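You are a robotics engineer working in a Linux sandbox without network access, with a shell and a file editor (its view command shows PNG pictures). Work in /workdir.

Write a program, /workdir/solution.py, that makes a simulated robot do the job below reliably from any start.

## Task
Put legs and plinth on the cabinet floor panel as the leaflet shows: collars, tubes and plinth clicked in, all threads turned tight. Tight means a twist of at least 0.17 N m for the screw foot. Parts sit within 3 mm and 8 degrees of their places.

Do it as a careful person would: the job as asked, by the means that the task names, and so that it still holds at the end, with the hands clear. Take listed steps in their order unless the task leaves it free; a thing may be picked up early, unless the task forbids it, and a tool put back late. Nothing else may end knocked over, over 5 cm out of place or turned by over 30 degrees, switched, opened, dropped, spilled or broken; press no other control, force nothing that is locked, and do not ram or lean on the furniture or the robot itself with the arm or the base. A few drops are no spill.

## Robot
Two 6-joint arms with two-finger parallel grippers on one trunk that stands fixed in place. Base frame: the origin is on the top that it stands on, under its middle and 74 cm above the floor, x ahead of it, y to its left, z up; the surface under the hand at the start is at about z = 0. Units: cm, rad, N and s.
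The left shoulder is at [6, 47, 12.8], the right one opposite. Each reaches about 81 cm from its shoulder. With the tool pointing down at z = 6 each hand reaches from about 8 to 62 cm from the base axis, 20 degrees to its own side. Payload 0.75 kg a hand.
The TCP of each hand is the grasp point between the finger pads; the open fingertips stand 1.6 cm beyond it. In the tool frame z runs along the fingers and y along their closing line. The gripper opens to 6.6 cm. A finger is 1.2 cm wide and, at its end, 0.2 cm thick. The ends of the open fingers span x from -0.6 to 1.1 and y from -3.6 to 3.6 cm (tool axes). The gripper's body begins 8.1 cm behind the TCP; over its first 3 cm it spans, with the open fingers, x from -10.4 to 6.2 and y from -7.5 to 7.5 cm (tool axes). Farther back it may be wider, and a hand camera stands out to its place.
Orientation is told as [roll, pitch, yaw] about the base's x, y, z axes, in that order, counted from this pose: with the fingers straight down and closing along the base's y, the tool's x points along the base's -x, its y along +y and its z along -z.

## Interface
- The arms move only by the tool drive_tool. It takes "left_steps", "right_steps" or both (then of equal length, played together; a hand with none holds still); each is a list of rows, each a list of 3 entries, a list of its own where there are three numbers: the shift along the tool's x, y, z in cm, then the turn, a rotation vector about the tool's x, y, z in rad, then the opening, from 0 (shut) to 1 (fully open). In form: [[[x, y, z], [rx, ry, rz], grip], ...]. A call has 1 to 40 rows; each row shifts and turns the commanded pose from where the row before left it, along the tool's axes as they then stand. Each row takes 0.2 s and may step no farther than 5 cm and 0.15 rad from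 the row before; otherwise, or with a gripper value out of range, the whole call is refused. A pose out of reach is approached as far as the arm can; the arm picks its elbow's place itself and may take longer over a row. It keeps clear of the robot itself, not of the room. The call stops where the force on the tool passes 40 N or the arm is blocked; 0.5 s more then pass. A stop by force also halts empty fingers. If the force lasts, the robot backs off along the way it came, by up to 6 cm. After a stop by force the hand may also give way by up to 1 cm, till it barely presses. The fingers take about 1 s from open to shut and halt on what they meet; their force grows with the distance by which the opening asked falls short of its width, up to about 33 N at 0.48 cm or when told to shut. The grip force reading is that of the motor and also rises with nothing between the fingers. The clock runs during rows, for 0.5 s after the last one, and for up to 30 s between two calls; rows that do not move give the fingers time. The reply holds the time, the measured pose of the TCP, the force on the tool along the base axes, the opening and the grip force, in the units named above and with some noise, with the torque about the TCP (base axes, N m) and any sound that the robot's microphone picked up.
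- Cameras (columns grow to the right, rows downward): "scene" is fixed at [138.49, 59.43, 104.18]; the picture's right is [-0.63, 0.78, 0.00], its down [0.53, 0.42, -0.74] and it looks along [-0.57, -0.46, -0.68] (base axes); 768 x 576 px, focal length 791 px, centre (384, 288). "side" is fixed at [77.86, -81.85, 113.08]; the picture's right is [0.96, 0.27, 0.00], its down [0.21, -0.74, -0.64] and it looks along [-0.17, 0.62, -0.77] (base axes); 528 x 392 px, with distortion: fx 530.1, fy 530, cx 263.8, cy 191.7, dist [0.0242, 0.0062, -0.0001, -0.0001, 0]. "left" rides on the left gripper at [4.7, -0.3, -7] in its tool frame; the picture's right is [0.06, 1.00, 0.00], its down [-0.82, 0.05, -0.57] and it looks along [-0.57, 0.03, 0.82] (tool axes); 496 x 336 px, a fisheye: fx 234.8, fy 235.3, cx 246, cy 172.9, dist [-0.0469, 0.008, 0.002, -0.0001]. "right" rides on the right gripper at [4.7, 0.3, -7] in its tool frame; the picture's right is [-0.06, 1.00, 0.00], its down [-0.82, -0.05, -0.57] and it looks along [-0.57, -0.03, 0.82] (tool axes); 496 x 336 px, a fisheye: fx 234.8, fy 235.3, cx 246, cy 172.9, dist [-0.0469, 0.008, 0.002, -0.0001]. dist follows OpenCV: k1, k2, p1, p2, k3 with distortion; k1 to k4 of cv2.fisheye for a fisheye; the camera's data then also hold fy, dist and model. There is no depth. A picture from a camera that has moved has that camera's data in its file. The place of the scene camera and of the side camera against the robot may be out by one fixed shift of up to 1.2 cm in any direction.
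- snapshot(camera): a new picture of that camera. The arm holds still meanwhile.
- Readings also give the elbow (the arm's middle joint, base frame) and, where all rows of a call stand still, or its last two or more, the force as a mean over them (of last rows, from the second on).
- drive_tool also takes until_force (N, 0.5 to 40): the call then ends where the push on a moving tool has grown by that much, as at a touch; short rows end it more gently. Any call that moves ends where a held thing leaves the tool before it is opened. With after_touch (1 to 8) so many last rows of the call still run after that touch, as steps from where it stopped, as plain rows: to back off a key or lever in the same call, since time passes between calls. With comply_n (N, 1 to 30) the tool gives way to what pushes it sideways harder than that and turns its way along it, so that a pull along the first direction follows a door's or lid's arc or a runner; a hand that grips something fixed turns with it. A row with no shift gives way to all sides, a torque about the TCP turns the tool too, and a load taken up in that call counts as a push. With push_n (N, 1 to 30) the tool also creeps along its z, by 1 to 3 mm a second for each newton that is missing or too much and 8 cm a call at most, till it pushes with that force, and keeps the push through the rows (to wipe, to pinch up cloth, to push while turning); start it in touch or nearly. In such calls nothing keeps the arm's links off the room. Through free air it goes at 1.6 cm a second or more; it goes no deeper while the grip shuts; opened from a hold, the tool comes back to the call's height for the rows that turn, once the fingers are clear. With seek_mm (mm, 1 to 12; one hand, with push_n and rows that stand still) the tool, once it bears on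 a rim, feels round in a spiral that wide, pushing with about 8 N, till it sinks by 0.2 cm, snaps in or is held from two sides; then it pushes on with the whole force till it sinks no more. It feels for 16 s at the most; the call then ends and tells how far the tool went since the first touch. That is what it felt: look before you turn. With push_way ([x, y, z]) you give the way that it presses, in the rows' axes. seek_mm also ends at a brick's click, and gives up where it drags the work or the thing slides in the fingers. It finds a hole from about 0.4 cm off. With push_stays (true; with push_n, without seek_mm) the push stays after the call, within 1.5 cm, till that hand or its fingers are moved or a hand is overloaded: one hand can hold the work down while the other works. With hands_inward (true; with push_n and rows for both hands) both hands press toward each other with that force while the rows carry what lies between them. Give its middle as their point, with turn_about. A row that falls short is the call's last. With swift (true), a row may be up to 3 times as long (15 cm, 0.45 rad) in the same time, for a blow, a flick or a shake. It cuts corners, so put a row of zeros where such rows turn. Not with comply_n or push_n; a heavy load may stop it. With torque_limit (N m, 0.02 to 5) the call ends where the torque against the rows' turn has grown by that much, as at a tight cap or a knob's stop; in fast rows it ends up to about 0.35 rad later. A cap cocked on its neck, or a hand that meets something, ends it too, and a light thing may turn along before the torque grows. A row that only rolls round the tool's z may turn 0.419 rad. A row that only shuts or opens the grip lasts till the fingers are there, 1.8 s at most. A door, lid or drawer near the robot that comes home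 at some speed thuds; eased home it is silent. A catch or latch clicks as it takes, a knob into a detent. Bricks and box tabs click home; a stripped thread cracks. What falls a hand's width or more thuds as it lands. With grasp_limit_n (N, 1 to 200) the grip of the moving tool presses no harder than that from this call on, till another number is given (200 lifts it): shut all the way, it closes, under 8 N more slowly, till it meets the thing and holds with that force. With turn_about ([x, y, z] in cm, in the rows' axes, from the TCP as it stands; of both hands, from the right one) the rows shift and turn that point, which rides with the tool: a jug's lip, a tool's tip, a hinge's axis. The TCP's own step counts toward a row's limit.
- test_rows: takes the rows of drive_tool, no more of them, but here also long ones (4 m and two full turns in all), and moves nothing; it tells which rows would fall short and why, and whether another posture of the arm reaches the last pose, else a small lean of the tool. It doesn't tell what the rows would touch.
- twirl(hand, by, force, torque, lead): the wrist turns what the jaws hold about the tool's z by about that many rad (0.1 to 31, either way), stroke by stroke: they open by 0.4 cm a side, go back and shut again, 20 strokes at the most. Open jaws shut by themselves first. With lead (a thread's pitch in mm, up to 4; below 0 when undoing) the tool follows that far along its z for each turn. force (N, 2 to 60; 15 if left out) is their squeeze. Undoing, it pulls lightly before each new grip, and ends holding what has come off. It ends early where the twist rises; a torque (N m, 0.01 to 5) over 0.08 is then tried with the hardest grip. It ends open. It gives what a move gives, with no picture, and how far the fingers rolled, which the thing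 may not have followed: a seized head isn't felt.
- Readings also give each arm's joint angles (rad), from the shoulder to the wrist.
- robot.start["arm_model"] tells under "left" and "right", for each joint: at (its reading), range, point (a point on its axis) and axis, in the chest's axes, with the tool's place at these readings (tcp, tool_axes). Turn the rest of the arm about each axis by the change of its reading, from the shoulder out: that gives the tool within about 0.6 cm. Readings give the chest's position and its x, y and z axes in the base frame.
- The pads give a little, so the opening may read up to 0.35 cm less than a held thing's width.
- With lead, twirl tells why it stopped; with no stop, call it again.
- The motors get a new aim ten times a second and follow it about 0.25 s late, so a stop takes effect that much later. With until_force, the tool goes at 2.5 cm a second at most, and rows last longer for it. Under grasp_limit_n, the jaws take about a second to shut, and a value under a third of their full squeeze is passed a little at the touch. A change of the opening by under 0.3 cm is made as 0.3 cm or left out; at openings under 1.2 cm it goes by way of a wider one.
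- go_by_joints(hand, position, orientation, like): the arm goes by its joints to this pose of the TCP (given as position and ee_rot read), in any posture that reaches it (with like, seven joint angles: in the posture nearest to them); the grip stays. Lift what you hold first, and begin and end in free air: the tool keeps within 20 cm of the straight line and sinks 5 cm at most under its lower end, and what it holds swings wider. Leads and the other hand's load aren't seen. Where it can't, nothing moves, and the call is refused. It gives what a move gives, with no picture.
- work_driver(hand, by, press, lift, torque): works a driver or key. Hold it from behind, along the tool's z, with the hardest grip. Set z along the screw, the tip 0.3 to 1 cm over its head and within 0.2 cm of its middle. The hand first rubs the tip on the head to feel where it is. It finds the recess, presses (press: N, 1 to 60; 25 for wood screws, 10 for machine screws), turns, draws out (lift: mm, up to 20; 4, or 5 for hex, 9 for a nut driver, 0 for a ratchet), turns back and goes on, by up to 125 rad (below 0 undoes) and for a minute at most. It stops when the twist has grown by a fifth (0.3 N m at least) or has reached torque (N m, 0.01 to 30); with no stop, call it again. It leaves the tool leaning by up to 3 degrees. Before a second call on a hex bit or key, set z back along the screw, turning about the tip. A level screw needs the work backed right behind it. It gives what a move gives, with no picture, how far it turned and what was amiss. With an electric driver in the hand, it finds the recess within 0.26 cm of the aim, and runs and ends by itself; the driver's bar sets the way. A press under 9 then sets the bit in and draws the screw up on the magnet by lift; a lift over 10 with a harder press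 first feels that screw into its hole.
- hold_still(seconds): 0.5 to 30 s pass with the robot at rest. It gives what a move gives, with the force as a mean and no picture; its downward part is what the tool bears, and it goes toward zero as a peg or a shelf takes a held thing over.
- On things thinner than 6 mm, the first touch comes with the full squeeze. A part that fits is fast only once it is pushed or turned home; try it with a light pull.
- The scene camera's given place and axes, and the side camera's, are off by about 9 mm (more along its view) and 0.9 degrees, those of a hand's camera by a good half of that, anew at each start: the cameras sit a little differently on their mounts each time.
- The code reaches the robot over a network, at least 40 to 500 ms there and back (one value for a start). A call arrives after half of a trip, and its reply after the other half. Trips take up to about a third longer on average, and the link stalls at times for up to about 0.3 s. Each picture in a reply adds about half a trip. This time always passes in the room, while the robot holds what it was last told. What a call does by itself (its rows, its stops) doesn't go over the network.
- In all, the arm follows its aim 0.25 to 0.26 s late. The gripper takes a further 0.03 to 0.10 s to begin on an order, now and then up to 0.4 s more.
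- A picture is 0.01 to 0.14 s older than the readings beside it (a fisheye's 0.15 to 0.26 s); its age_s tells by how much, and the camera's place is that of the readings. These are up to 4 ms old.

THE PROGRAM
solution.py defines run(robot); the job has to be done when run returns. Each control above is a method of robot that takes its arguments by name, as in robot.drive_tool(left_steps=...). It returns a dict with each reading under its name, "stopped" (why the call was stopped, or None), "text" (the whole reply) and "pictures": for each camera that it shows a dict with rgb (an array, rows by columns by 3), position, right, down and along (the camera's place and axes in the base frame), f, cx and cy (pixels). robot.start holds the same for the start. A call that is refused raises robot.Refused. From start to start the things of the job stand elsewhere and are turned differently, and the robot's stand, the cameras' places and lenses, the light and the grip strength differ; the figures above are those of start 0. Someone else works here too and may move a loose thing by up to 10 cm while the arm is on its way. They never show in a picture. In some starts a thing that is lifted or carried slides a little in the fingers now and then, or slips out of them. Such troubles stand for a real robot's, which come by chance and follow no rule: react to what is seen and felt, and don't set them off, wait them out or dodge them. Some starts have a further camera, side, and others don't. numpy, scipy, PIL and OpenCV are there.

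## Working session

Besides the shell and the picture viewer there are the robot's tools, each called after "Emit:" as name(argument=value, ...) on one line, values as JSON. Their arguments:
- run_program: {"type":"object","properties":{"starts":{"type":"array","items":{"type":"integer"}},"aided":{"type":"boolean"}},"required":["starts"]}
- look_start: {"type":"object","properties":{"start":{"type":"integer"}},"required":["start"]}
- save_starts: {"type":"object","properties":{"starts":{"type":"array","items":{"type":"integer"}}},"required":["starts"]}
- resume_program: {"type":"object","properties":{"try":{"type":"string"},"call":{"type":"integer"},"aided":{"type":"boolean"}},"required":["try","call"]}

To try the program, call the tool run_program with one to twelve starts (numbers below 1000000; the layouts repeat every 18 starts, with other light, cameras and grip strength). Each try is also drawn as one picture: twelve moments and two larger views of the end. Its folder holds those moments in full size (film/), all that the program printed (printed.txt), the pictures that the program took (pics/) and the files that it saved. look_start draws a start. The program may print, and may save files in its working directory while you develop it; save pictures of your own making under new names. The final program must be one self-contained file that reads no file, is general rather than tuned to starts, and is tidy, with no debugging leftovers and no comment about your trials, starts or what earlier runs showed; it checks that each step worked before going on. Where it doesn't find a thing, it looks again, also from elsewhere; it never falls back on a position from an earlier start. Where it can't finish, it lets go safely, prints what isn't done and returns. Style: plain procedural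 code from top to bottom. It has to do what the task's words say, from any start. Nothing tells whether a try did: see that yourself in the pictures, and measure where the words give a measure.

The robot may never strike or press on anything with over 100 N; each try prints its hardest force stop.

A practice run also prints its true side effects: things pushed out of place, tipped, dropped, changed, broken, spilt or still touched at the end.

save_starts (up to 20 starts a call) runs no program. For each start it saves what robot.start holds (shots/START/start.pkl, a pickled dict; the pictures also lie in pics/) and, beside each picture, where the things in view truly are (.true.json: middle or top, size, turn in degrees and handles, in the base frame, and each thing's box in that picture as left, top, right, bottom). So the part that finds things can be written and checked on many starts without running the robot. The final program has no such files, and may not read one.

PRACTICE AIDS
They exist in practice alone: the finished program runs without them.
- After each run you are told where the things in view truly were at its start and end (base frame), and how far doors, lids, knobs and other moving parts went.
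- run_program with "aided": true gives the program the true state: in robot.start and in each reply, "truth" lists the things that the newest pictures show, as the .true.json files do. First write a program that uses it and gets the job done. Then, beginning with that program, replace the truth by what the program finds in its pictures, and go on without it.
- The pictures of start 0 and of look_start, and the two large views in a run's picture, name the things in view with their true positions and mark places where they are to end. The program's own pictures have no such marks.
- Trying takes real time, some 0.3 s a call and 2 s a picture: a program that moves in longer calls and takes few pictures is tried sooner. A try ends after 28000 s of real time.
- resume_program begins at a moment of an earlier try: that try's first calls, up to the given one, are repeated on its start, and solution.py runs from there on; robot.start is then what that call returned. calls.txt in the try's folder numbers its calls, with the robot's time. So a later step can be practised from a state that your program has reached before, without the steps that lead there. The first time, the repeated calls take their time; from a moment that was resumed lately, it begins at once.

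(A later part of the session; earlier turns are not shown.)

```bash
cd /workdir; cat dev/p8_steps.py; cat dev/devtools.py
```

```text
# ---------------------------------------------------------------- taking and setting down

# Where a part is tried on its seat in turn: away from the shoulder, and across.
PECKS = 0.22 * np.array([(0, 0, 0), (-1, 0, 0), (1, 0, 0), (0, 1, 0), (0, -1, 0), (0, 0, 0), (-1.8, 0, 0), (-1, 1, 0), (-1, -1, 0), (1, 1, 0), (1, -1, 0)])


def above(arm, T, height):
    """T raised by a height, and drawn toward the shoulder as far as the arm's reach asks for."""
    T = shifted(T, height * UP)
    a = bearing(arm, T[:3, 3])
    return shifted(T, -max(0, stretch(arm, T) - FULL_STRETCH) * 1.1 * np.array([np.cos(a), np.sin(a), 0]))


def rise(job, arm, height):
    """Lift the hand straight up, as nearly as the arm can."""
    qs = [arm["q"]]
    for h in np.linspace(0, max(height, 0.5), int(max(height, 0.5)) + 2)[1:]:
        qs.append(inverse(arm["real"], above(arm, tool_pose(arm), h), qs[-1])[0])
    follow(job, arm, qs[1:])


def lift_clear(job, arm):
    """Lift the hand straight up till it and its load are well clear of everything."""
    heights = np.arange(3, 14)
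    clear = clearances(job, arm, [above(arm, tool_pose(arm), h) for h in heights])
    rise(job, arm, heights[np.argmax(clear >= min(3, clear.max()))])


def park(job, arm):
    p = arm["model"]["points"][1] * [1, 0.78, 0] + [35, 0, 24]
    travel(job, arm, pose(p, approach(bearing(arm, p), 0)), 0)
    arm["parked"] = True


def make_way(job, arm):
    for other in job["arms"].values():
        if other is not arm and not other["parked"]:
            park(job, other)
    arm["parked"], arm["in_step"] = False, False


def look_for(job, arm, part):
    """Look, and make sure that a loose part is still there; unless the step keeps failing, also its neighbours in plain view."""
    view = look(job, arm)
    for t in loose_parts(job):
        if (t is part or t["kind"] in KIT and t["seen"][0] > 25 and job["setbacks"] < 2) and not shows(view, t):
            raise Setback(f"a {t['kind']} is not where it was seen")


def grips(arm, kind):
    return abs(arm["width"] - GRIP_WIDTH[kind] + 0.1) < 0.4


def check_hold(arm):
    if arm["width"] < 0.6:
        raise Setback(f"a {arm['held']['kind']} has slipped out of the {arm['hand']} hand")


def take_hold(job, carry, height=6):
    """Come down on a part from a height with open fingers, and grip it."""
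    arm, part, azimuth, tilt = carry["arm"], carry["part"], carry["from"], carry["tilt"]
    kind = part["kind"]
    make_way(job, arm)
    arm["grip"] = opening(kind) / FULL_WIDTH
    travel(job, arm, above(arm, grasp_poses(kind, part["T"], azimuth, tilt), height))
    look_for(job, arm, part)
    follow(job, arm, line_to(arm, above(arm, grasp_poses(kind, part["T"], azimuth, tilt), 3)), 1)
    look_for(job, arm, part)
    trim(job, arm, PAD, above(arm, grasp_poses(kind, part["T"], azimuth, tilt), 3) @ PAD, np.array([0.3, 0.3, 1, 0.05, 0.05, 0.05]), tries=3)
    follow_on(job, arm, line_to(arm, grasp_poses(kind, part["T"], azimuth, tilt)), 1)
    look_for(job, arm, part)
    trim(job, arm, PAD, grasp_poses(kind, part["T"], azimuth, tilt) @ PAD, np.array([0.2, 0.2, 0.2, 0.025, 0.025, 0.04]))
    set_grip(job, arm, 0, 1, grasp_limit_n=200)
    if not grips(arm, kind):
        raise Setback(f"the {arm['hand']} hand has no proper hold of a {kind}")
    arm["held"], arm["in_hand"], part["held"] = part, centred(kind, inv(tool_pose(arm)) @ part["T"]), True
    arm["as_taken"], arm["carry"] = arm["in_hand"], dict(carry, source=part["T"])
    trace("took", arm, kind, arm["width"], part["seen"], arm["in_hand"][:3, 3])


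def let_go(job, arm):
    part = arm["held"]
    bear_down(job, arm, arm["q"], part["T"][:3, 3], 0, 0)
    arm["held"], part["held"] = None, False
    set_grip(job, arm, opening(part["kind"]))


def turned_to_suit(carry, goal):
    """The goal of a round part turned about its axis, so that the hand gets there from the planned side."""
    if carry["part"]["kind"] not in ROUND:
        return goal
    along = inv(carry["arm"]["in_hand"])[:3, 1]
    return pose(goal[:3, 3], rot(UP * (yaw_of(goal) + carry["to"] + np.pi / 2 - np.arctan2(along[1], along[0]))))


def bring_over(job, carry, goal, height):
    """Bring the held part to a height over a pose."""
    arm = carry["arm"]
    travel(job, arm, above(arm, turned_to_suit(carry, goal) @ inv(arm["in_hand"]), height))
    check_hold(arm)


def land(job, arm, goal, allowed, depth):
    """Line the held part up over a pose and lower it by the shoulder, to a depth under it if nothing is in the way."""
    follow(job, arm, line_to(arm, shifted(goal @ inv(arm["in_hand"]), 0.8 * UP)), 1)
    trim(job, arm, arm["in_hand"], goal, allowed, True)
    weight, friction = slack(arm, arm["q"])
    aim = arm["aim"].copy()
    aim[1] = (lowered_to(arm, arm["in_hand"], goal[2, 3] - depth) + weight + friction)[1] + 0.005
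    arm["way"][1] = 1
    drive(job, arm, [aim], 1, 0.2)
    trace("landed", arm, arm["held"]["kind"], gap(arm["held"]["T"], goal))
    check_hold(arm)


def set_down(job, carry):
    """Stand the held part on a free spot."""
    arm, part = carry["arm"], carry["part"]
    bring_over(job, carry, carry["goal"], 3)
    succeeds(look_at_held, job, arm)
    goal = turned_to_suit(carry, carry["goal"])
    land(job, arm, goal, np.array([0.4, 0.4, 0.4, 0.025, 0.025, 0.05]), 0.3)
    for _ in range(2):
        if part["T"][2, 3] > goal[2, 3] + 0.2:
            drive(job, arm, [arm["aim"] + 0.01 * SHOULDER], 2)
    if part["T"][2, 3] > goal[2, 3] + 1:
        job["kept_clear"].append(thing("tube", goal))
        raise Setback(f"something lies where a {part['kind']} was to stand")
    let_go(job, arm)
    part["T"] = pose(np.r_[part["T"][:2, 3], goal[2, 3]], rot(UP * yaw_of(part["T"])))
    part["spread"] = level(0.3, 1e-3 if part["kind"] in ROUND else 0.04)
    lift_clear(job, arm)


# ---------------------------------------------------------------- putting parts in their seats

# The covariance of a clip's pose on its tube.
ON_TUBE = covariance([0.03, 0.03, 0.1], [1e-3, 1e-3, 0.05])


def seat(job, kind, hole, height=None):
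    """Where a part belongs, or that pose at another height over the panel."""
    panel = job["panel"]["T"]
    height = HOME[kind] if height is None else height
    if kind != "plinth":
        return panel @ pose(HOLES[hole] + height * UP)
    a, b = (put(inv(panel) @ part_in(job, "clip", h)["T"], SOCKET) for h in (0, 2))
    return panel @ pose(np.r_[(a + b)[:2] / 2, height], rot(UP * np.arctan2(a[0] - b[0], b[1] - a[1])))


def part_in(job, kind, hole):
    return next((t for t in job["things"] if t["kind"] == kind and t.get("hole") == hole), None)


def unsettle_panel(job):
    job["panel"]["spread"] = job["panel"]["spread"] + level(0.25, 0.015)


def press_home(job, arm, goal, clicks):
    """Press the held part down harder and harder, till the job's count of clicks has passed `clicks`.

    The elbow's aim is eased so that the force that is read stays upright."""
    hand = arm["hand"]
    reply = bear_down(job, arm, solve(arm, goal @ inv(arm["in_hand"])), goal[:3, 3], 4, 2)
    out = np.array([np.cos(bearing(arm, goal[:3, 3])), np.sin(bearing(arm, goal[:3, 3])), 0])
    for force in (9, 14, 19, 23, 26, 29, 31, 33, 35, 36, 37, 37, 37):
        if job["snaps"] > clicks or reply["stopped"]:
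            break
        read = np.array(reply[hand + "_mean force"])
        trace("press", arm, gap(arm["held"]["T"], goal)[:3], read)
        J = slopes_at(arm, arm["q"], arm["in_hand"])[1]
        torque = -J[2] * np.clip(force - read[2], -3, 7) + 0.7 * (out @ J[:3]) * (read @ out) * [0, 1, 1, 0, 0, 0]
        reply = drive(job, arm, [arm["aim"] + torque / 100 / STIFFNESS], 3)
    trace("pressed", arm, job["snaps"] - clicks, gap(arm["held"]["T"], goal)[:3], reply.get(hand + "_mean force"))


def put_in(job, carry, hole):
    """Lead the held part into its seat, peck by peck, and take it as far down as it goes."""
    arm, part = carry["arm"], carry["part"]
    kind = part["kind"]
    allowed = np.array([0.08, 0.08, 0.08, 0.02, 0.02, 0.1 if kind in ROUND else 0.015])
    if kind == "plinth":
        allowed[3:] = 0.01, 0.02, 0.004
    clicks = job["snaps"]
    for n, peck in enumerate(PECKS):
        bring_over(job, carry, seat(job, kind, hole, MOUTH[kind]), 2 if n else 3)
        if peck.any():
            look(job, arm)
        else:
            look_at_held(job, arm)
        trace("checkpoint", arm, job, f"{kind}{hole}_{n}", carry)
        entry = turned_to_suit(carry, seat(job, kind, hole, MOUTH[kind]))
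        land(job, arm, shifted(entry, rot(UP * bearing(arm, entry[:3, 3])) @ peck), allowed, 0.6)
        unsettle_panel(job)
        for _ in range(2):
            if part["T"][2, 3] > entry[2, 3] - 0.45:
                drive(job, arm, [arm["aim"] - 0.04 * slopes_at(arm, arm["q"], arm["in_hand"])[1][2] / STIFFNESS], 2)
                trace("pushed", arm, gap(part["T"], entry))
        if part["T"][2, 3] < entry[2, 3] - 0.42:
            goal = turned_to_suit(carry, seat(job, kind, hole, HOME[kind] + THREAD * (kind == "foot")))
            follow(job, arm, line_to(arm, goal @ inv(arm["in_hand"]), 0.5), 1)
            trace("lowered", arm, gap(part["T"], goal))
            if kind in ("clip", "foot"):
                bear_down(job, arm, solve(arm, goal @ inv(arm["in_hand"])), goal[:3, 3], 2)
                trace("lowered", arm, gap(part["T"], goal))
                if part["T"][2, 3] < goal[2, 3] + 0.35:
                    return goal
            else:
                press_home(job, arm, goal, clicks)
                bear_down(job, arm, arm["q"], goal[:3, 3], 0)
        if job["snaps"] > clicks and kind not in ("clip", "foot"):
            return turned_to_suit(carry, seat(job, kind, hole))
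        bear_down(job, arm, arm["q"], entry[:3, 3], 0, 0)
        rise(job, arm, entry[2, 3] + 1.5 - part["T"][2, 3])
    raise Setback(f"a {kind} does not go into its seat")


def askew(job, clip):
    """The turn that would point a clip's lug at the plinth's edge."""
    return wrap(yaw_of(job["panel"]["T"]) - yaw_of(clip["T"]))


def straighten_clip(job, arm):
    """Turn the held clip on its tube till its lug points at the plinth's edge."""
    clip = arm["held"]
    for _ in range(3):
        look_at_held(job, arm)
        off = askew(job, clip)
        trace("clip off", arm, np.degrees(off))
        if abs(off) < 0.012:
            break
        trim(job, arm, arm["in_hand"], nudged(clip["T"], np.r_[0, 0, 0, UP * off]), np.array([0.1, 0.1, 0.1, 0.02, 0.02, 0.006]), tries=3)


def leave_in_seat(job, arm, hole, height):
    part = arm["held"]
    let_go(job, arm)
    part["T"], part["hole"] = pose(np.r_[seat(job, part["kind"], hole)[:2, 3], height], rot(UP * yaw_of(part["T"]))), hole
    if part["kind"] == "clip":
        refit(look(job, arm), part, ON_TUBE)
        trace("clip is", arm, gap(part["T"], seat(job, "clip", hole)))
    lift_clear(job, arm)


def fit_part(job, kind, hole):
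    """Bring a loose part of a kind to a hole's leg, by as many carries as it takes, and leave it in its seat."""
    for _ in range(6):
        carry = next_carry(job, loose_parts(job, kind), seat(job, kind, hole))
        arm = carry["arm"]
        trace("carry", arm, carry)
        take_hold(job, carry)
        lift_clear(job, arm)
        check_hold(arm)
        if not carry["last"]:
            set_down(job, carry)
            continue
        goal = put_in(job, carry, hole)
        if kind == "clip":
            straighten_clip(job, arm)
        return leave_in_seat(job, arm, hole, goal[2, 3])
    raise Setback(f"a {kind} does not get to its place")

# ---- development only
import pickle, os, time
np.set_printoptions(precision=2, suppress=True, linewidth=200)
import builtins
def print(*a):
    with open("log.txt", "a") as f: builtins.print(*a, file=f)
LOG = {"checkpoints": True, "n": 0, "t": 0, "verbose": 1, "calls": 0}
def overlay(pic,C,things,used=None,s=2):
    im=cv2.resize((255*(pic['rgb'][...,::-1]/255.)**.75).astype('u1'),None,fx=s,fy=s,interpolation=cv2.INTER_CUBIC).copy()
    used=[k for k,t in enumerate(things) if t['kind']!='finger'] if used is None else used
    e=visible_edges(pic,C,things,used)
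    if len(e['uv'])==0: return im
    off,f=find_edges(pic,e,2)
    for uv,o,ff in zip(e['uv'],off,f):
        cv2.rectangle(im,tuple(np.floor((uv+.5)*s-.5).astype(int)),tuple(np.floor((uv+.5)*s+.5).astype(int)),(0,255,0) if ff and abs(o)<1 else (0,0,255),-1)
    return im
def sixs(g): return f"{g[:3]} {np.round(np.degrees(g[3:]),1)}"
def trace(what, arm, *a):
    if what in ("look", "refit"):
        pic, C, things, seen, g = a
        LOG["n"] += 1
        os.makedirs("ov", exist_ok=True)
        cv2.imwrite(f"ov/{LOG['n']:03d}_{what}.jpg", overlay(pic, C, things))
        pickle.dump(({k: v for k, v in pic.items() if k != "image"}, C, [{k: v for k, v in t.items() if k != "shape"} for t in things],
                     {k: v for k, v in arm.items() if k != "held"} if arm else None), open(f"ov/{LOG['n']:03d}.pkl", "wb"))
        print(f"  {what} #{LOG['n']} t={LOG['t']} seen {seen.sum(0).round()} change {sixs(g)} gain {pic['gain'].mean():.2f}")
    elif what == "drive":
        r = a[0]; LOG["t"] = r["t"]
        extra = [l for l in r["text"].split("\n") if not l.startswith(("left_", "right_", "chest", "t:", "left joints", "right joints", "stop"))]
        if extra or r["stopped"] or LOG["verbose"] > 1:
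            print("  drive t", r["t"], tool_pose(arm)[:3, 3], "F", r[arm["hand"] + "_ft_force"], "w", arm["width"], (r["stopped"] or "")[:90], extra)
    elif what == "checkpoint":
        if LOG.get("checkpoints") and a[1].endswith("_0"):
            a[0]["carry"] = a[2]; checkpoint(a[0], a[1])
    elif what == "carry":
        c = a[0]; print(f"CARRY t={LOG['t']}", arm["hand"], c["part"]["kind"], c["part"]["T"][:3, 3], "->", c["goal"][:3, 3], {k: round(float(c[k]), 2) for k in ("cost", "tilt", "from", "to")})
    elif what == "trim":
        if LOG["verbose"]: print("    trim", sixs(a[0]))
    elif what == "exception":
        if not isinstance(a[0], Setback):
            import traceback; print("".join(traceback.format_exception(type(a[0]), a[0], a[0].__traceback__)))
    elif what == "step":
        checkpoint(a[0], "before_" + a[1])
    else:
        print(" ", what, *a)
def true_world():
    K=pose([59.2,5.5,2.7])
    w=[thing('panel',K),thing('board',K)]
    for p in [(66.7,-20.5),(58.9,-29.5),(51.1,-20.5),(43.3,-29.5)]: w.append(thing('collar',pose([*p,.9])))
    for p in [(66.7,-29.5),(58.9,-20.5),(51.1,-29.5),(43.3,-20.5)]: w.append(thing('tube',pose([*p,.9])))
    for p in [(52.5,31.7),(43.8,31.7),(52.5,40.7),(43.8,40.7)]: w.append(thing('foot',pose([*p,.9])))
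    for p in [(64.5,31.7),(64.5,40.7)]: w.append(thing('clip',pose([*p,.9])))
    w.append(thing('plinth',pose([44.1,5.5,3.6])))
    return w
def truth(job, kind=None, cam="scene"):
    r = job["robot"].snapshot(camera=cam)
    for t in r.get("truth", []):
        if kind is None or kind in t["name"]: print("   TRUTH", t["name"], t["centre"], "yaw", t["yaw"], "tilt", t["tilt"])
def checkpoint(job, name):
    r = job["robot"].hold_still(seconds=0.5); note(job, r)
    while os.path.exists(f"cp_{name}.pkl"): name += "x"
    pickle.dump({k: v for k, v in job.items() if k != "robot"}, open(f"cp_{name}.pkl", "wb"))
    print("CHECKPOINT", name, "t", r["t"])
def restore(robot, path):
    job = pickle.load(open(path, "rb")); job["robot"] = robot
    for t in job["things"]: t["shape"] = SHAPES[t["kind"]]; t["T"] = frame(t["T"][:3, 3], t["T"][:3, :3].T)
    note(job, robot.start)
    return job

def dev_job(robot):
    job = {"robot": robot, "snaps": 0, "arms": {h: new_arm(robot.start, h) for h in HANDS}, "things": true_world()}
    K = job["things"][0]["T"]
    job["kept_clear"] = [{"kind": "leaflet", "T": K, "shape": [box((-55, x), (-26, 26), (-3, z), ROOM) for x, z in ((-24.5, 6), (-30, 15), (-36, 24))]}]
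    for arm in job["arms"].values():
        arm["mount"], share = fit_mount(picture(robot.start["pictures"][arm["hand"]]), arm["mount"], arm["width"])
    return job
def warm_up(job):
    job["panel"], job["board"] = job["things"][:2]
    for hand, s in (("left", 1), ("right", -1)):
        arm = job["arms"][hand]
        for p, t in (([52, 14 * s, 18], .5), ([44, 5.5 + 28 * s, 22], 0.1)):
            travel(job, arm, pose(p, approach(bearing(arm, p), t)), 2); look(job, arm)
        park(job, arm)
    for t in job["things"]:
        if t["kind"] != "board": t["spread"] = level(0.15, 1e-3 if t["kind"] in ROUND else 0.01)
NAMES = {"collar": ("leg collar", 1.68), "tube": ("leg tube", 4.07), "foot": ("screw foot", 2.0), "clip": ("plinth clip", .8)}
def survey_by_truth(job):
    seen = job["robot"].snapshot(camera="scene")["truth"]
    for kind, (name, h) in NAMES.items():
        true = [t for t in seen if t["name"] == name]
        mine = [t for t in job["things"] if t["kind"] == kind]
        def mid(m): return put(m["T"], [-1.0 * (kind == "clip"), 0, h])
        while true and mine:
            t, m = min(((t, m) for t in true for m in mine), key=lambda p: np.linalg.norm(mid(p[1]) - p[0]["centre"]))
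            true = [x for x in true if x is not t]; mine = [x for x in mine if x is not m]
            d = np.array(t["centre"]) - mid(m)
            if np.linalg.norm(d) > .6 or t["tilt"] > 8:
                print("   MOVED", kind, mid(m), t["centre"], "yaw", t["yaw"], "tilt", t["tilt"])
                if t["tilt"] > 8: return False
                if "hole" not in m:
                    m["T"] = pose(np.array(t["centre"]) - [-1.0 * (kind == "clip"), 0, h]); m["spread"] = level(.3, 1e-3 if kind in ROUND else .1)
    return True
def dev_recover(job):
    for arm in job["arms"].values():
        if arm["parked"]: continue
        print("   recover: width", arm["width"], "at", tool_pose(arm)[:3, 3])
        if arm["held"] is not None:
            arm["held"]["held"] = False; arm["held"] = None
        set_grip(job, arm, max(arm["width"] + 1.5, 5)); rise(job, arm, 6); park(job, arm)
    return survey_by_truth(job)
def snapshot(job, camera):
    r = job["robot"].snapshot(camera=camera); LOG["truth"] = r.get("truth", [])
    return picture(r["pictures"][camera])
def true_near(job, name, p):
    c = [t for t in LOG.get("truth", []) if name in t["name"]]
    return min(c, key=lambda t: np.linalg.norm(np.array(t["centre"]) - p)) if c else None
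def resumed(robot, path):
    job = restore(robot, path)
    for arm in job["arms"].values(): arm.setdefault("as_taken", arm["in_hand"]); arm.setdefault("carry", None); arm.setdefault("rounding", np.eye(4))
    return job
```

```bash
cd /workdir; cat dev/p4_fit.py; cat dev/p6_move.py
```

```text
# ---------------------------------------------------------------- fitting the shapes to a picture

def picture(pic):
    """The picture with its float copy, its gain in each channel and the colours that things should have in it."""
    return dict(pic, image=pic["rgb"].astype(np.float32), gain=np.ones(3), colours=COLOURS)


def judge_light(pic, C, things, before=1.0):
    """Set a picture's gain and colours by how bright it shows the mat, the panel and the plinth."""
    uv = pixel_grid(pic, 10)
    colour = render(pic, C, things, uv)[1]
    known = np.isin(colour, (MAT, WHITE, BLUE)) & in_picture(pic, uv)
    gains = np.geomspace(0.5, 2.6, 120)
    wanted = np.minimum(COLOURS[colour[known]] * gains[:, None, None], 255)
    misfit = np.minimum(np.log(wanted / (sample(pic["image"], uv)[known] + 1)) ** 2, 0.2) * (1 + (colour[known, None] == MAT))
    pic["gain"] = gains[(misfit.sum(1) + 3 * np.log(gains[:, None] / before) ** 2).argmin(0)]
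    pic["colours"] = np.minimum(COLOURS * pic["gain"], 255)


def visible_edges(pic, C, things, used):
    """The edges that the things numbered in `used` should show from the camera pose C."""
    eye, to_camera = C[:3, 3], inv(C)
    rows = [outline(things[k], eye) for k in used]
    owner = np.concatenate([np.full(len(r), k) for k, r in zip(used, rows)])
    local = np.vstack([r[:, :3] for r in rows])
    P = np.vstack([put(things[k]["T"], r[:, :3]) for k, r in zip(used, rows)])
    D = np.vstack([r[:, 3:] @ things[k]["T"][:3, :3].T for k, r in zip(used, rows)])
    Pc = put(to_camera, P)
    uv = project(pic, Pc)
    along = project(pic, put(to_camera, P + 0.01 * D)) - uv
    keep = in_picture(pic, uv, 5) & (Pc[:, 2] > 0)
    owner, local, P, uv, along = owner[keep], local[keep], P[keep], uv[keep], along[keep]
    normal = unit(along)[:, ::-1] * [1, -1]
    steps = np.array([-2.5, -0.3, 0.3, 2.5])
    depth, colour, hit = render(pic, C, things, uv[:, None] + normal[:, None] * steps[:, None])
    keep = (colour[:, 0] == colour[:, 1]) & (colour[:, 2] == colour[:, 3]) & (colour[:, 1] != colour[:, 2])
    keep &= (depth[:, 1:3].min(1) > np.linalg.norm(P - eye, axis=1) * 0.97 - 0.1) & (hit[:, 1:3] == owner[:, None]).any(1)
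    keep &= (colour != FINGER).all(1)
    keep &= (colour != ROOM).all(1) | np.isin(colour, (BLACK, WHITE)).any(1)
    keep &= np.linalg.norm(pic["colours"][colour[:, 2]] - pic["colours"][colour[:, 1]], axis=1) > 55 * min(1, pic["gain"].mean())
    return {"owner": owner[keep], "local": local[keep], "uv": uv[keep], "normal": normal[keep],
            "sides": colour[keep, 1:3], "weight": np.minimum(1, np.linalg.norm(along[keep], axis=1) * 100 * 0.25 / 2.5)}


def edge_strength(pic, edges, reach):
    """How well the picture matches each edge at every half pixel along its normal."""
    steps = np.arange(-reach - 2, reach + 2.01, 0.5)
    at = edges["uv"][:, None] + edges["normal"][:, None] * steps[:, None]
    along = edges["normal"][:, None, ::-1] * [1, -1]
    line = (sample(pic["image"], at) + sample(pic["image"], at + along) + sample(pic["image"], at - along)) / 3
    a, b = pic["colours"][edges["sides"][:, 0]], pic["colours"][edges["sides"][:, 1]]
    level = np.einsum("nsc,nc->ns", line, (b - a) / ((b - a) ** 2).sum(1)[:, None])
    strength = level[:, 6:-2] - level[:, 2:-6]
    bright = np.log(line.mean(2) + 15)
    off = np.maximum(np.abs(bright[:, :-8] - np.log(a.mean(1) + 15)[:, None]), np.abs(bright[:, 8:] - np.log(b.mean(1) + 15)[:, None]))
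    likeness = np.exp(-(np.maximum(off - 0.35, 0) / 0.35) ** 2) * in_picture(pic, at[:, 4:-4], 2)
    return steps[4:-4], strength, likeness


def find_edges(pic, edges, reach):
    """How far along its normal each edge shows, and whether it shows at all."""
    steps, strength, likeness = edge_strength(pic, edges, reach)
    peak = np.zeros_like(strength, bool)
    peak[:, 1:-1] = (strength[:, 1:-1] >= strength[:, :-2]) & (strength[:, 1:-1] > strength[:, 2:])
    score = np.minimum(strength, 0.6) * likeness * peak
    k = np.clip((score * (1 - 0.4 * (steps / reach) ** 2)).argmax(1), 1, len(steps) - 2)
    i = np.arange(len(k))
    a, b, c = strength[i, k - 1], strength[i, k], strength[i, k + 1]
    return steps[k] + 0.5 * np.clip(0.5 * (c - a) / (2 * b - a - c + 1e-9), -1, 1), score[i, k] > 0.15


def edge_slopes(pic, C, things, edges):
    """Where each edge lies, and the pixels that it moves along its normal per shift of its thing."""
    poses = np.array([t["T"] for t in things])[edges["owner"]]
    P = np.einsum("nij,nj->ni", poses[:, :3, :3], edges["local"]) + poses[:, :3, 3]
    to_camera = inv(C)
    return P, np.stack([((project(pic, put(to_camera, P + 0.01 * e)) - edges["uv"]) * edges["normal"]).sum(1) * 100 for e in np.eye(3)], 1)


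def fit(pic, C, things, spread, free=None, used=None, reaches=(12, 8, 5, 3, 2, 2)):
    """Fit the camera's pose, and the poses of the free things, to the edges in a picture.

    spread is the covariance of the camera's guess, and free maps a thing's number to the covariance of its guess.
    The free things are updated in place. Returns the camera's pose, the covariance of all that was fitted
    and, for each thing, how many edges it should show against known things and how many of them were found."""
    free = free or {}
    used = [k for k, t in enumerate(things) if t["kind"] != "finger"] if used is None else used
    riders = {k: [k] + [i for i, t in enumerate(things) if "hole" in t and things[k]["kind"] == "panel"] for k in free}
    n = 6 + 6 * len(free)
    prior = np.zeros((n, n))
    for j, S in enumerate([spread] + list(free.values())):
        prior[6 * j:6 * j + 6, 6 * j:6 * j + 6] = np.linalg.inv(S)
    guesses = [C] + [things[k]["T"] for k in free]
    H, seen = prior, np.zeros((len(things), 2))
    for reach in reaches:
        edges = visible_edges(pic, C, things, used)
        if len(edges["uv"]) < 5:
            break
        offset, found = find_edges(pic, edges, reach)
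        P, g = edge_slopes(pic, C, things, edges)
        J = np.hstack([-g, -np.cross(P - C[:3, 3], g)] + [np.hstack([g, np.cross(P - things[k]["T"][:3, 3], g)])
                                                         * np.isin(edges["owner"], riders[k])[:, None] for k in free])
        drift = np.concatenate([gap(a, b) for a, b in zip([C] + [things[k]["T"] for k in free], guesses)])
        step = np.zeros(n)
        for width in np.geomspace(reach, max(0.5, reach / 6), 6):
            w = found * edges["weight"] / (1 + ((offset - J @ step) / width) ** 2) ** 2 / max(1.0, width) ** 2
            H = prior + (J.T * w) @ J
            step = np.linalg.solve(H, (J.T * w) @ offset - prior @ drift)
        C = nudged(C, step[:6])
        for j, k in enumerate(free):
            origin = things[k]["T"][:3, 3]
            move = nudged(pose(origin), step[6 + 6 * j:12 + 6 * j]) @ pose(-origin)
            for i in riders[k]:
                things[i]["T"] = move @ things[i]["T"]
        good = found & (np.abs(offset - J @ step) < 1.0)
        sure = edges["weight"] * (edges["sides"] != ROOM).all(1)
        seen = np.stack([np.bincount(edges["owner"], w, len(things)) for w in (sure, sure * good)], 1)
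    return C, np.linalg.inv(H), seen


def share(seen):
    return seen[..., 1].sum() / max(seen[..., 0].sum(), 1)


def covariance(shift, turn):
    return np.diag(np.r_[np.ones(3) * shift, np.ones(3) * turn] ** 2)


def level(shift, turn=1e-3):
    """The covariance of a thing that stands on a level face."""
    return covariance([shift, shift, 1e-3], [1e-4, 1e-4, turn])


def align_roughly(pic, C, things, spread):
    """The camera pose within its spread at which the picture's light and dark best match the things."""
    h, w = pic["rgb"].shape[:2]
    uv = pixel_grid(pic, 9)
    solid = [t for t in things if t["kind"] != "finger" and not t.get("held")]
    carried = [t for t in things if t["kind"] == "finger" or t.get("held")]
    depth, colour, _ = render(pic, C, solid, uv)
    clear = (render(pic, C, carried, uv)[2] < 0) & in_picture(pic, uv, 0)
    mask = cv2.resize(cv2.erode(clear.astype(np.float32), np.ones((2, 2))), (w, h))
    keep = (colour != ROOM) & (depth < 80)
    P, wanted = rays(pic, uv[keep]) @ C[:3, :3].T * depth[keep, None], np.log(COLOURS[colour[keep]] + 20)
    wanted = np.c_[wanted.mean(1), 1.5 * (wanted[:, 0] - wanted[:, 2])]
    image = np.log(pic["image"] + 20)
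    image = np.dstack([image.mean(2), 1.5 * (image[..., 0] - image[..., 2]), mask])
    image = cv2.GaussianBlur(image, (0, 0), 1.5)
    random = np.random.default_rng(0)
    prior = np.linalg.inv(spread)
    mean, S = np.zeros(6), spread
    for _ in range(7):
        tries = np.vstack([mean, random.multivariate_normal(mean, S, 250)])
        at = project(pic, (P - tries[:, None, :3]) @ (rot(tries[:, 3:]) @ C[:3, :3]))
        got = sample(image, at)
        weight = got[..., 2:] * in_picture(pic, at, 0)[..., None]
        total = weight.sum(1, keepdims=True) + 1e-6
        a = got[..., :2] - (got[..., :2] * weight).sum(1, keepdims=True) / total
        b = wanted - (wanted * weight).sum(1, keepdims=True) / total
        score = (a * b * weight).sum((1, 2)) / np.sqrt((a * a * weight).sum((1, 2)) * (b * b * weight).sum((1, 2)) + 1e-6)
        score -= 0.003 * np.einsum("ni,ij,nj->n", tries, prior, tries)
        best = tries[np.argsort(-score)[:20]]
        S = 0.7 * np.cov(best.T) + 0.3 * S
        mean = best.mean(0)
    return nudged(C, mean)


def fit_mount(pic, mount, width):
    """Where the hand's camera really sits, told by the outline of the fingers, and the share of it that was found."""
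    blades = [{"kind": "blade", "T": f["T"], "shape": [dict(f["shape"][0], colour=BLACK)]} for f in fingers(np.eye(4), width)]
    edges = visible_edges(pic, mount, blades, [0, 1])
    P = np.array([put(blades[k]["T"], p) for k, p in zip(edges["owner"], edges["local"])])
    outward = np.where(edges["sides"][:, :1] == BLACK, 3, -3) * edges["normal"]
    grey = np.log(cv2.GaussianBlur(pic["image"].mean(2), (0, 0), 1.5) + 20)
    span = np.arange(-1.8, 1.81, 0.15)
    tries = np.stack(np.meshgrid(span, span, span), -1).reshape(-1, 3)
    uv = project(pic, (P - mount[:3, 3] - tries[:, None]) @ mount[:3, :3])
    score = np.clip(sample(grey, uv + outward) - sample(grey, uv - outward), -1, 0.8).mean(1)
    best = score.argmax()
    pic = dict(pic, colours=COLOURS.copy())
    pic["colours"][[BLACK, ROOM]] = np.median(sample(pic["image"], np.stack([uv[best] - outward, uv[best] + outward])), 1)
    mount = fit(pic, shifted(mount, tries[best]), blades, covariance(0.5, 0.005), reaches=(8, 5, 3, 2, 2))[0]
    edges = visible_edges(pic, mount, blades, [0, 1])
    if len(edges["uv"]) < 5:
        return mount, 0.0
    offset, found = find_edges(pic, edges, 2)
    return mount, np.mean(found & (np.abs(offset) < 1))
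# ---------------------------------------------------------------- moving soft joints

SHOULDER = np.eye(6)[1]
STIFFNESS = np.array([105.0, 260.0, 330.0, 38.0, 100.0, 5.0])


def rows_through(arm, aims, rest=0, pace=1.0):
    """The rows that take the commanded pose through the given joint angles, with `rest` still rows at the end.

    Each row is rounded as the robot takes it and makes up for the rounding before, so that no error gathers."""
    rows, T = [], forward(arm["model"], arm["aim"])[0] @ arm["rounding"]
    for aim in aims:
        start = arm["aim"]
        rates = np.array([forward(arm["model"], q)[1] @ (aim - start) for q in np.linspace(start, aim, 5)])
        shift, turn = np.linalg.norm(rates.reshape(-1, 2, 3), axis=2).max(0)
        n = int(max(shift / 3.2, turn / 0.11, np.abs(aim - start).max() / 0.11) / pace) + 1
        for i in range(1, n + 1):
            step = inv(T) @ forward(arm["model"], start + (aim - start) * i / n)[0]
            rows.append([step[:3, 3].round(2).tolist(), rotvec(step[:3, :3]).round(3).tolist(), arm["grip"]])
            T = T @ pose(rows[-1][0], rot(rows[-1][1]))
        arm["aim"], arm["rounding"] = aim, inv(forward(arm["model"], aim)[0]) @ T
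    return rows + [[[0, 0, 0], [0, 0, 0], arm["grip"]]] * rest


def play(job, arm, rows, **options):
    for i in range(0, len(rows), 40):
        try:
            reply = note(job, job["robot"].drive_tool(**{arm["hand"] + "_steps": rows[i:i + 40]}, **options))
        except job["robot"].Refused as refusal:
            arm["aim"], arm["in_step"] = arm["q"], False
            raise Setback(refusal)
        trace("drive", arm, reply)
        if reply["stopped"]:
            arm["aim"], arm["in_step"] = arm["q"], False
            break
    return reply


def drive(job, arm, aims, rest=0, pace=1.0, **options):
    return play(job, arm, rows_through(arm, aims, rest, pace), **options)


def get_in_step(job, arm):
    """Command a whole pose once, so that the program knows exactly where the rows' steps begin."""
    T = forward(arm["model"], arm["aim"])[0]
    try:
        note(job, job["robot"].go_by_joints(hand=arm["hand"], position=T[:3, 3].tolist(), like=np.insert(arm["aim"], 2, 0).tolist(),
                                            orientation=Rotation.from_matrix(T[:3, :3] @ TOOL_DOWN).as_euler("xyz").tolist()))
        arm["in_step"] = True
    except job["robot"].Refused as refusal:
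        print(f"Going on from the readings: {refusal}")


def set_grip(job, arm, width, rest=1, **options):
    arm["grip"] = float(np.clip(width / FULL_WIDTH, 0, 1))
    return drive(job, arm, [], rest, **options)


def slack(arm, q):
    """How far each joint's aim must lie from q to bear the arm's weight, and how far beyond that to overcome friction."""
    T = forward(arm["model"], q)[0]
    wrist = T[:3, 3] - 16 * T[:3, 2] - arm["model"]["points"][1]
    r = np.hypot(wrist[0], wrist[1])
    return (-np.array([0, 0.007 + 0.0004 * r, 0.006 + 0.00012 * r, 0, -0.002, 0]),
            np.array([0.002, 0.009 + 0.00027 * r, 0.008, 0.003, 0.004, 0.003]))


def leading_aims(arm, qs):
    """The aims for going from the first of the given joint angles through the others, each leading by the joint's friction."""
    aims = []
    for before, q in zip(qs, qs[1:]):
        weight, friction = slack(arm, q)
        arm["way"] = np.where(np.abs(q - before) > 0.002, np.sign(q - before), arm["way"])
        aims.append(q + weight + arm["way"] * friction)
    return aims


def follow(job, arm, qs, rest=0):
    return drive(job, arm, leading_aims(arm, [arm["q"]] + qs), rest)


def follow_on(job, arm, qs, rest=0):
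    """Like follow, but keeping what the joints, all but the shoulder, have lately needed beyond their usual lead."""
    weight, friction = slack(arm, arm["q"])
    beyond = (arm["aim"] - arm["q"] - weight - arm["way"] * friction) * (1 - SHOULDER)
    return drive(job, arm, [aim + beyond for aim in leading_aims(arm, [arm["q"]] + qs)], rest)


def solve(arm, T, near=None):
    q, short = inverse(arm["real"], T, arm["q"] if near is None else near)
    if not short < 1.5:
        raise Setback(f"the {arm['hand']} arm does not reach {T[:3, 3].round(1)}")
    return q


def line_to(arm, T, step=1.0):
    """Joint angles along the straight line from the tool's pose to T."""
    now, q, qs = tool_pose(arm), arm["q"], []
    d = gap(T, now)
    n = int(max(np.linalg.norm(d[:3]) / step, np.linalg.norm(d[3:]) / 0.1)) + 1
    for i in range(1, n + 1):
        q = solve(arm, nudged(now, d * i / n), q)
        qs.append(q)
    return qs


def slopes_at(arm, q, in_hand):
    """The pose of a frame that rides with the tool, and its Jacobian."""
    T, J = forward(arm["real"], q)
    P = T @ in_hand
    return P, np.vstack([J[:3] + np.cross(J[3:].T, P[:3, 3] - T[:3, 3]).T, J[3:]])


def lowered_to(arm, in_hand, height):
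    """The joint angles at which the shoulder alone has brought a frame in the hand to a height."""
    q = arm["q"]
    for _ in range(3):
        P, J = slopes_at(arm, q, in_hand)
        q = q + SHOULDER * (height - P[2, 3]) / J[2, 1]
    return q


def trim(job, arm, in_hand, goal, allowed, landing=False, tries=5):
    """Bring a frame in the hand to its goal by small moves, made as far as may be by the joints that stick least.

    With `landing` it is only lined up, so that lowering the shoulder will bring it there. Returns what is left of the way."""
    for attempt in range(tries + 1):
        P, J = slopes_at(arm, lowered_to(arm, in_hand, goal[2, 3]) if landing else arm["q"], in_hand)
        e = gap(goal, P)
        trace("trim", arm, e)
        if np.abs(e / allowed).max() < 1 or attempt == tries:
            return e
        A, moving = J / allowed[:, None], np.ones(6, bool)
        for j, least in ((1, 0 if landing else 0.012), (0, 0.003), (2, 0.004), (3, 0.0015), (4, 0.0015), (5, 0.003), (5, 0)):
            step = np.linalg.solve((A * moving).T @ (A * moving) + np.diag([2e4, 3e3, 3e3, 500, 500, 500]), (A * moving).T @ (e / allowed))
            moving[j] &= abs(step[j]) >= least
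        if landing:
            step[1] = 0
        way = np.where(step != 0, np.sign(step), arm["way"])
        way[1] = np.sign(step[1])
        aim = arm["aim"] + step + (way - arm["way"]) * slack(arm, arm["q"])[1]
        arm["way"] = way
        drive(job, arm, [aim], 1)


def bear_down(job, arm, q, point, force, rest=1):
    """Aim so that the hand, held at q, presses straight down on a point with about that force."""
    T, J = forward(arm["real"], q)
    torque = -force * (J[2] + J[3:].T @ np.cross(point - T[:3, 3], UP)) / 100
    weight, friction = slack(arm, q)
    arm["way"] = SHOULDER * (force > 0)
    return drive(job, arm, [q + weight + arm["way"] * friction + torque / STIFFNESS], rest, 0.5)


def approach(azimuth, tilt):
    """The tool's axes when it points down and, by `tilt`, toward `azimuth`, with the fingers closing level."""
    return Rotation.from_euler("ZY", np.stack(np.broadcast_arrays(azimuth, -tilt), -1)).as_matrix() @ TOOL_DOWN


def bearing(arm, p):
    d = np.asarray(p)[:2] - arm["real"]["points"][1][:2]
    return np.arctan2(d[1], d[0])


def to_wrist(arm, T):
    """The way from the shoulder to the wrist with the tool at T."""
    wrist = put(inv(arm["real"]["tool"]), arm["real"]["points"][4])
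    return T[..., :3, :3] @ wrist + T[..., :3, 3] - arm["real"]["points"][1]


def stretch(arm, T):
    return np.linalg.norm(to_wrist(arm, T), axis=-1)


def posture(arm, T):
    """With the tool at T: the level direction in which the arm reaches out, and the slopes of its upper arm and forearm."""
    w = to_wrist(arm, T)
    links = np.linalg.norm(np.diff(arm["real"]["points"][[1, 2, 4]], axis=0), axis=1).sum()
    slope, fold = np.arcsin(unit(w)[..., 2]), np.arccos(np.minimum(stretch(arm, T) / links, 1))
    return unit(w * [1, 1, 0]), slope + fold, slope - fold


def elbow_clearance(job, arm, T):
    """How far the upper arm's outer end stays from the leaflet's room with the tool at T."""
    out, slope, _ = posture(arm, T)
    along = out * np.cos(slope)[..., None] + UP * np.sin(slope)[..., None]
    return np.min([distance(job["kept_clear"], arm["real"]["points"][1] + r * along) for r in (24, 30)], 0)


def wrist_bend(arm, T):
    """How far the wrist stays from straight, where it could not turn freely, while the tool comes down to T."""
    (out, _, slope), z = posture(arm, T), T[..., :3, 2]
    pitch = (z * out).sum(-1) * np.sin(slope) - z[..., 2] * np.cos(slope)
    return np.hypot(np.cross(out, z)[..., 2], np.maximum(pitch, 0)) * (pitch > -0.2)


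def held_points(arm):
    if arm["held"] is None:
        return np.zeros((0, 3))
    return put(arm["in_hand"], outline(arm["held"], np.array([0, 0, 1e3]))[::4, :3])


def obstacles(job, *but):
    return [t for t in job["things"] + job["kept_clear"] if not t.get("held") and not any(t is b for b in but)]


def clearances(job, arm, poses):
    """How far the hand and its load stay from everything at each of the tool's poses."""
    points = np.vstack([hand_points(max(arm["width"], arm["grip"] * FULL_WIDTH)), held_points(arm)])
    return distance(obstacles(job), np.array([put(T, points) for T in poses])).min(1)


def path_clearance(job, arm, qs):
    steps = [qs[0]] + [a + (b - a) * f for a, b in zip(qs, qs[1:])
                       for f in np.linspace(0, 1, int(np.abs(b - a).max() / 0.05) + 2)[1:]]
    return clearances(job, arm, [forward(arm["real"], q)[0] for q in steps]).min()


def travel(job, arm, T, rest=1, margin=2.5):
    """Go to T by the joints, raising the arm on the way as far as is needed to stay clear, and come down at the end."""
    if not arm["in_step"]:
        get_in_step(job, arm)
    start, goal = arm["q"], solve(arm, T, np.array([bearing(arm, T[:3, 3]), 0.5, 1.2, 0, 1.2, 0]))
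    margin = min(margin, path_clearance(job, arm, [start]) - 0.3, path_clearance(job, arm, [goal]) - 0.3)
    for lift in np.arange(0.05, 0.5, 0.05):
        qs = [start - (lift - 0.05) * SHOULDER, goal - lift * SHOULDER, goal][int(lift < 0.06):]
        if path_clearance(job, arm, [start] + qs) > margin:
            break
    return follow(job, arm, qs, rest)
```

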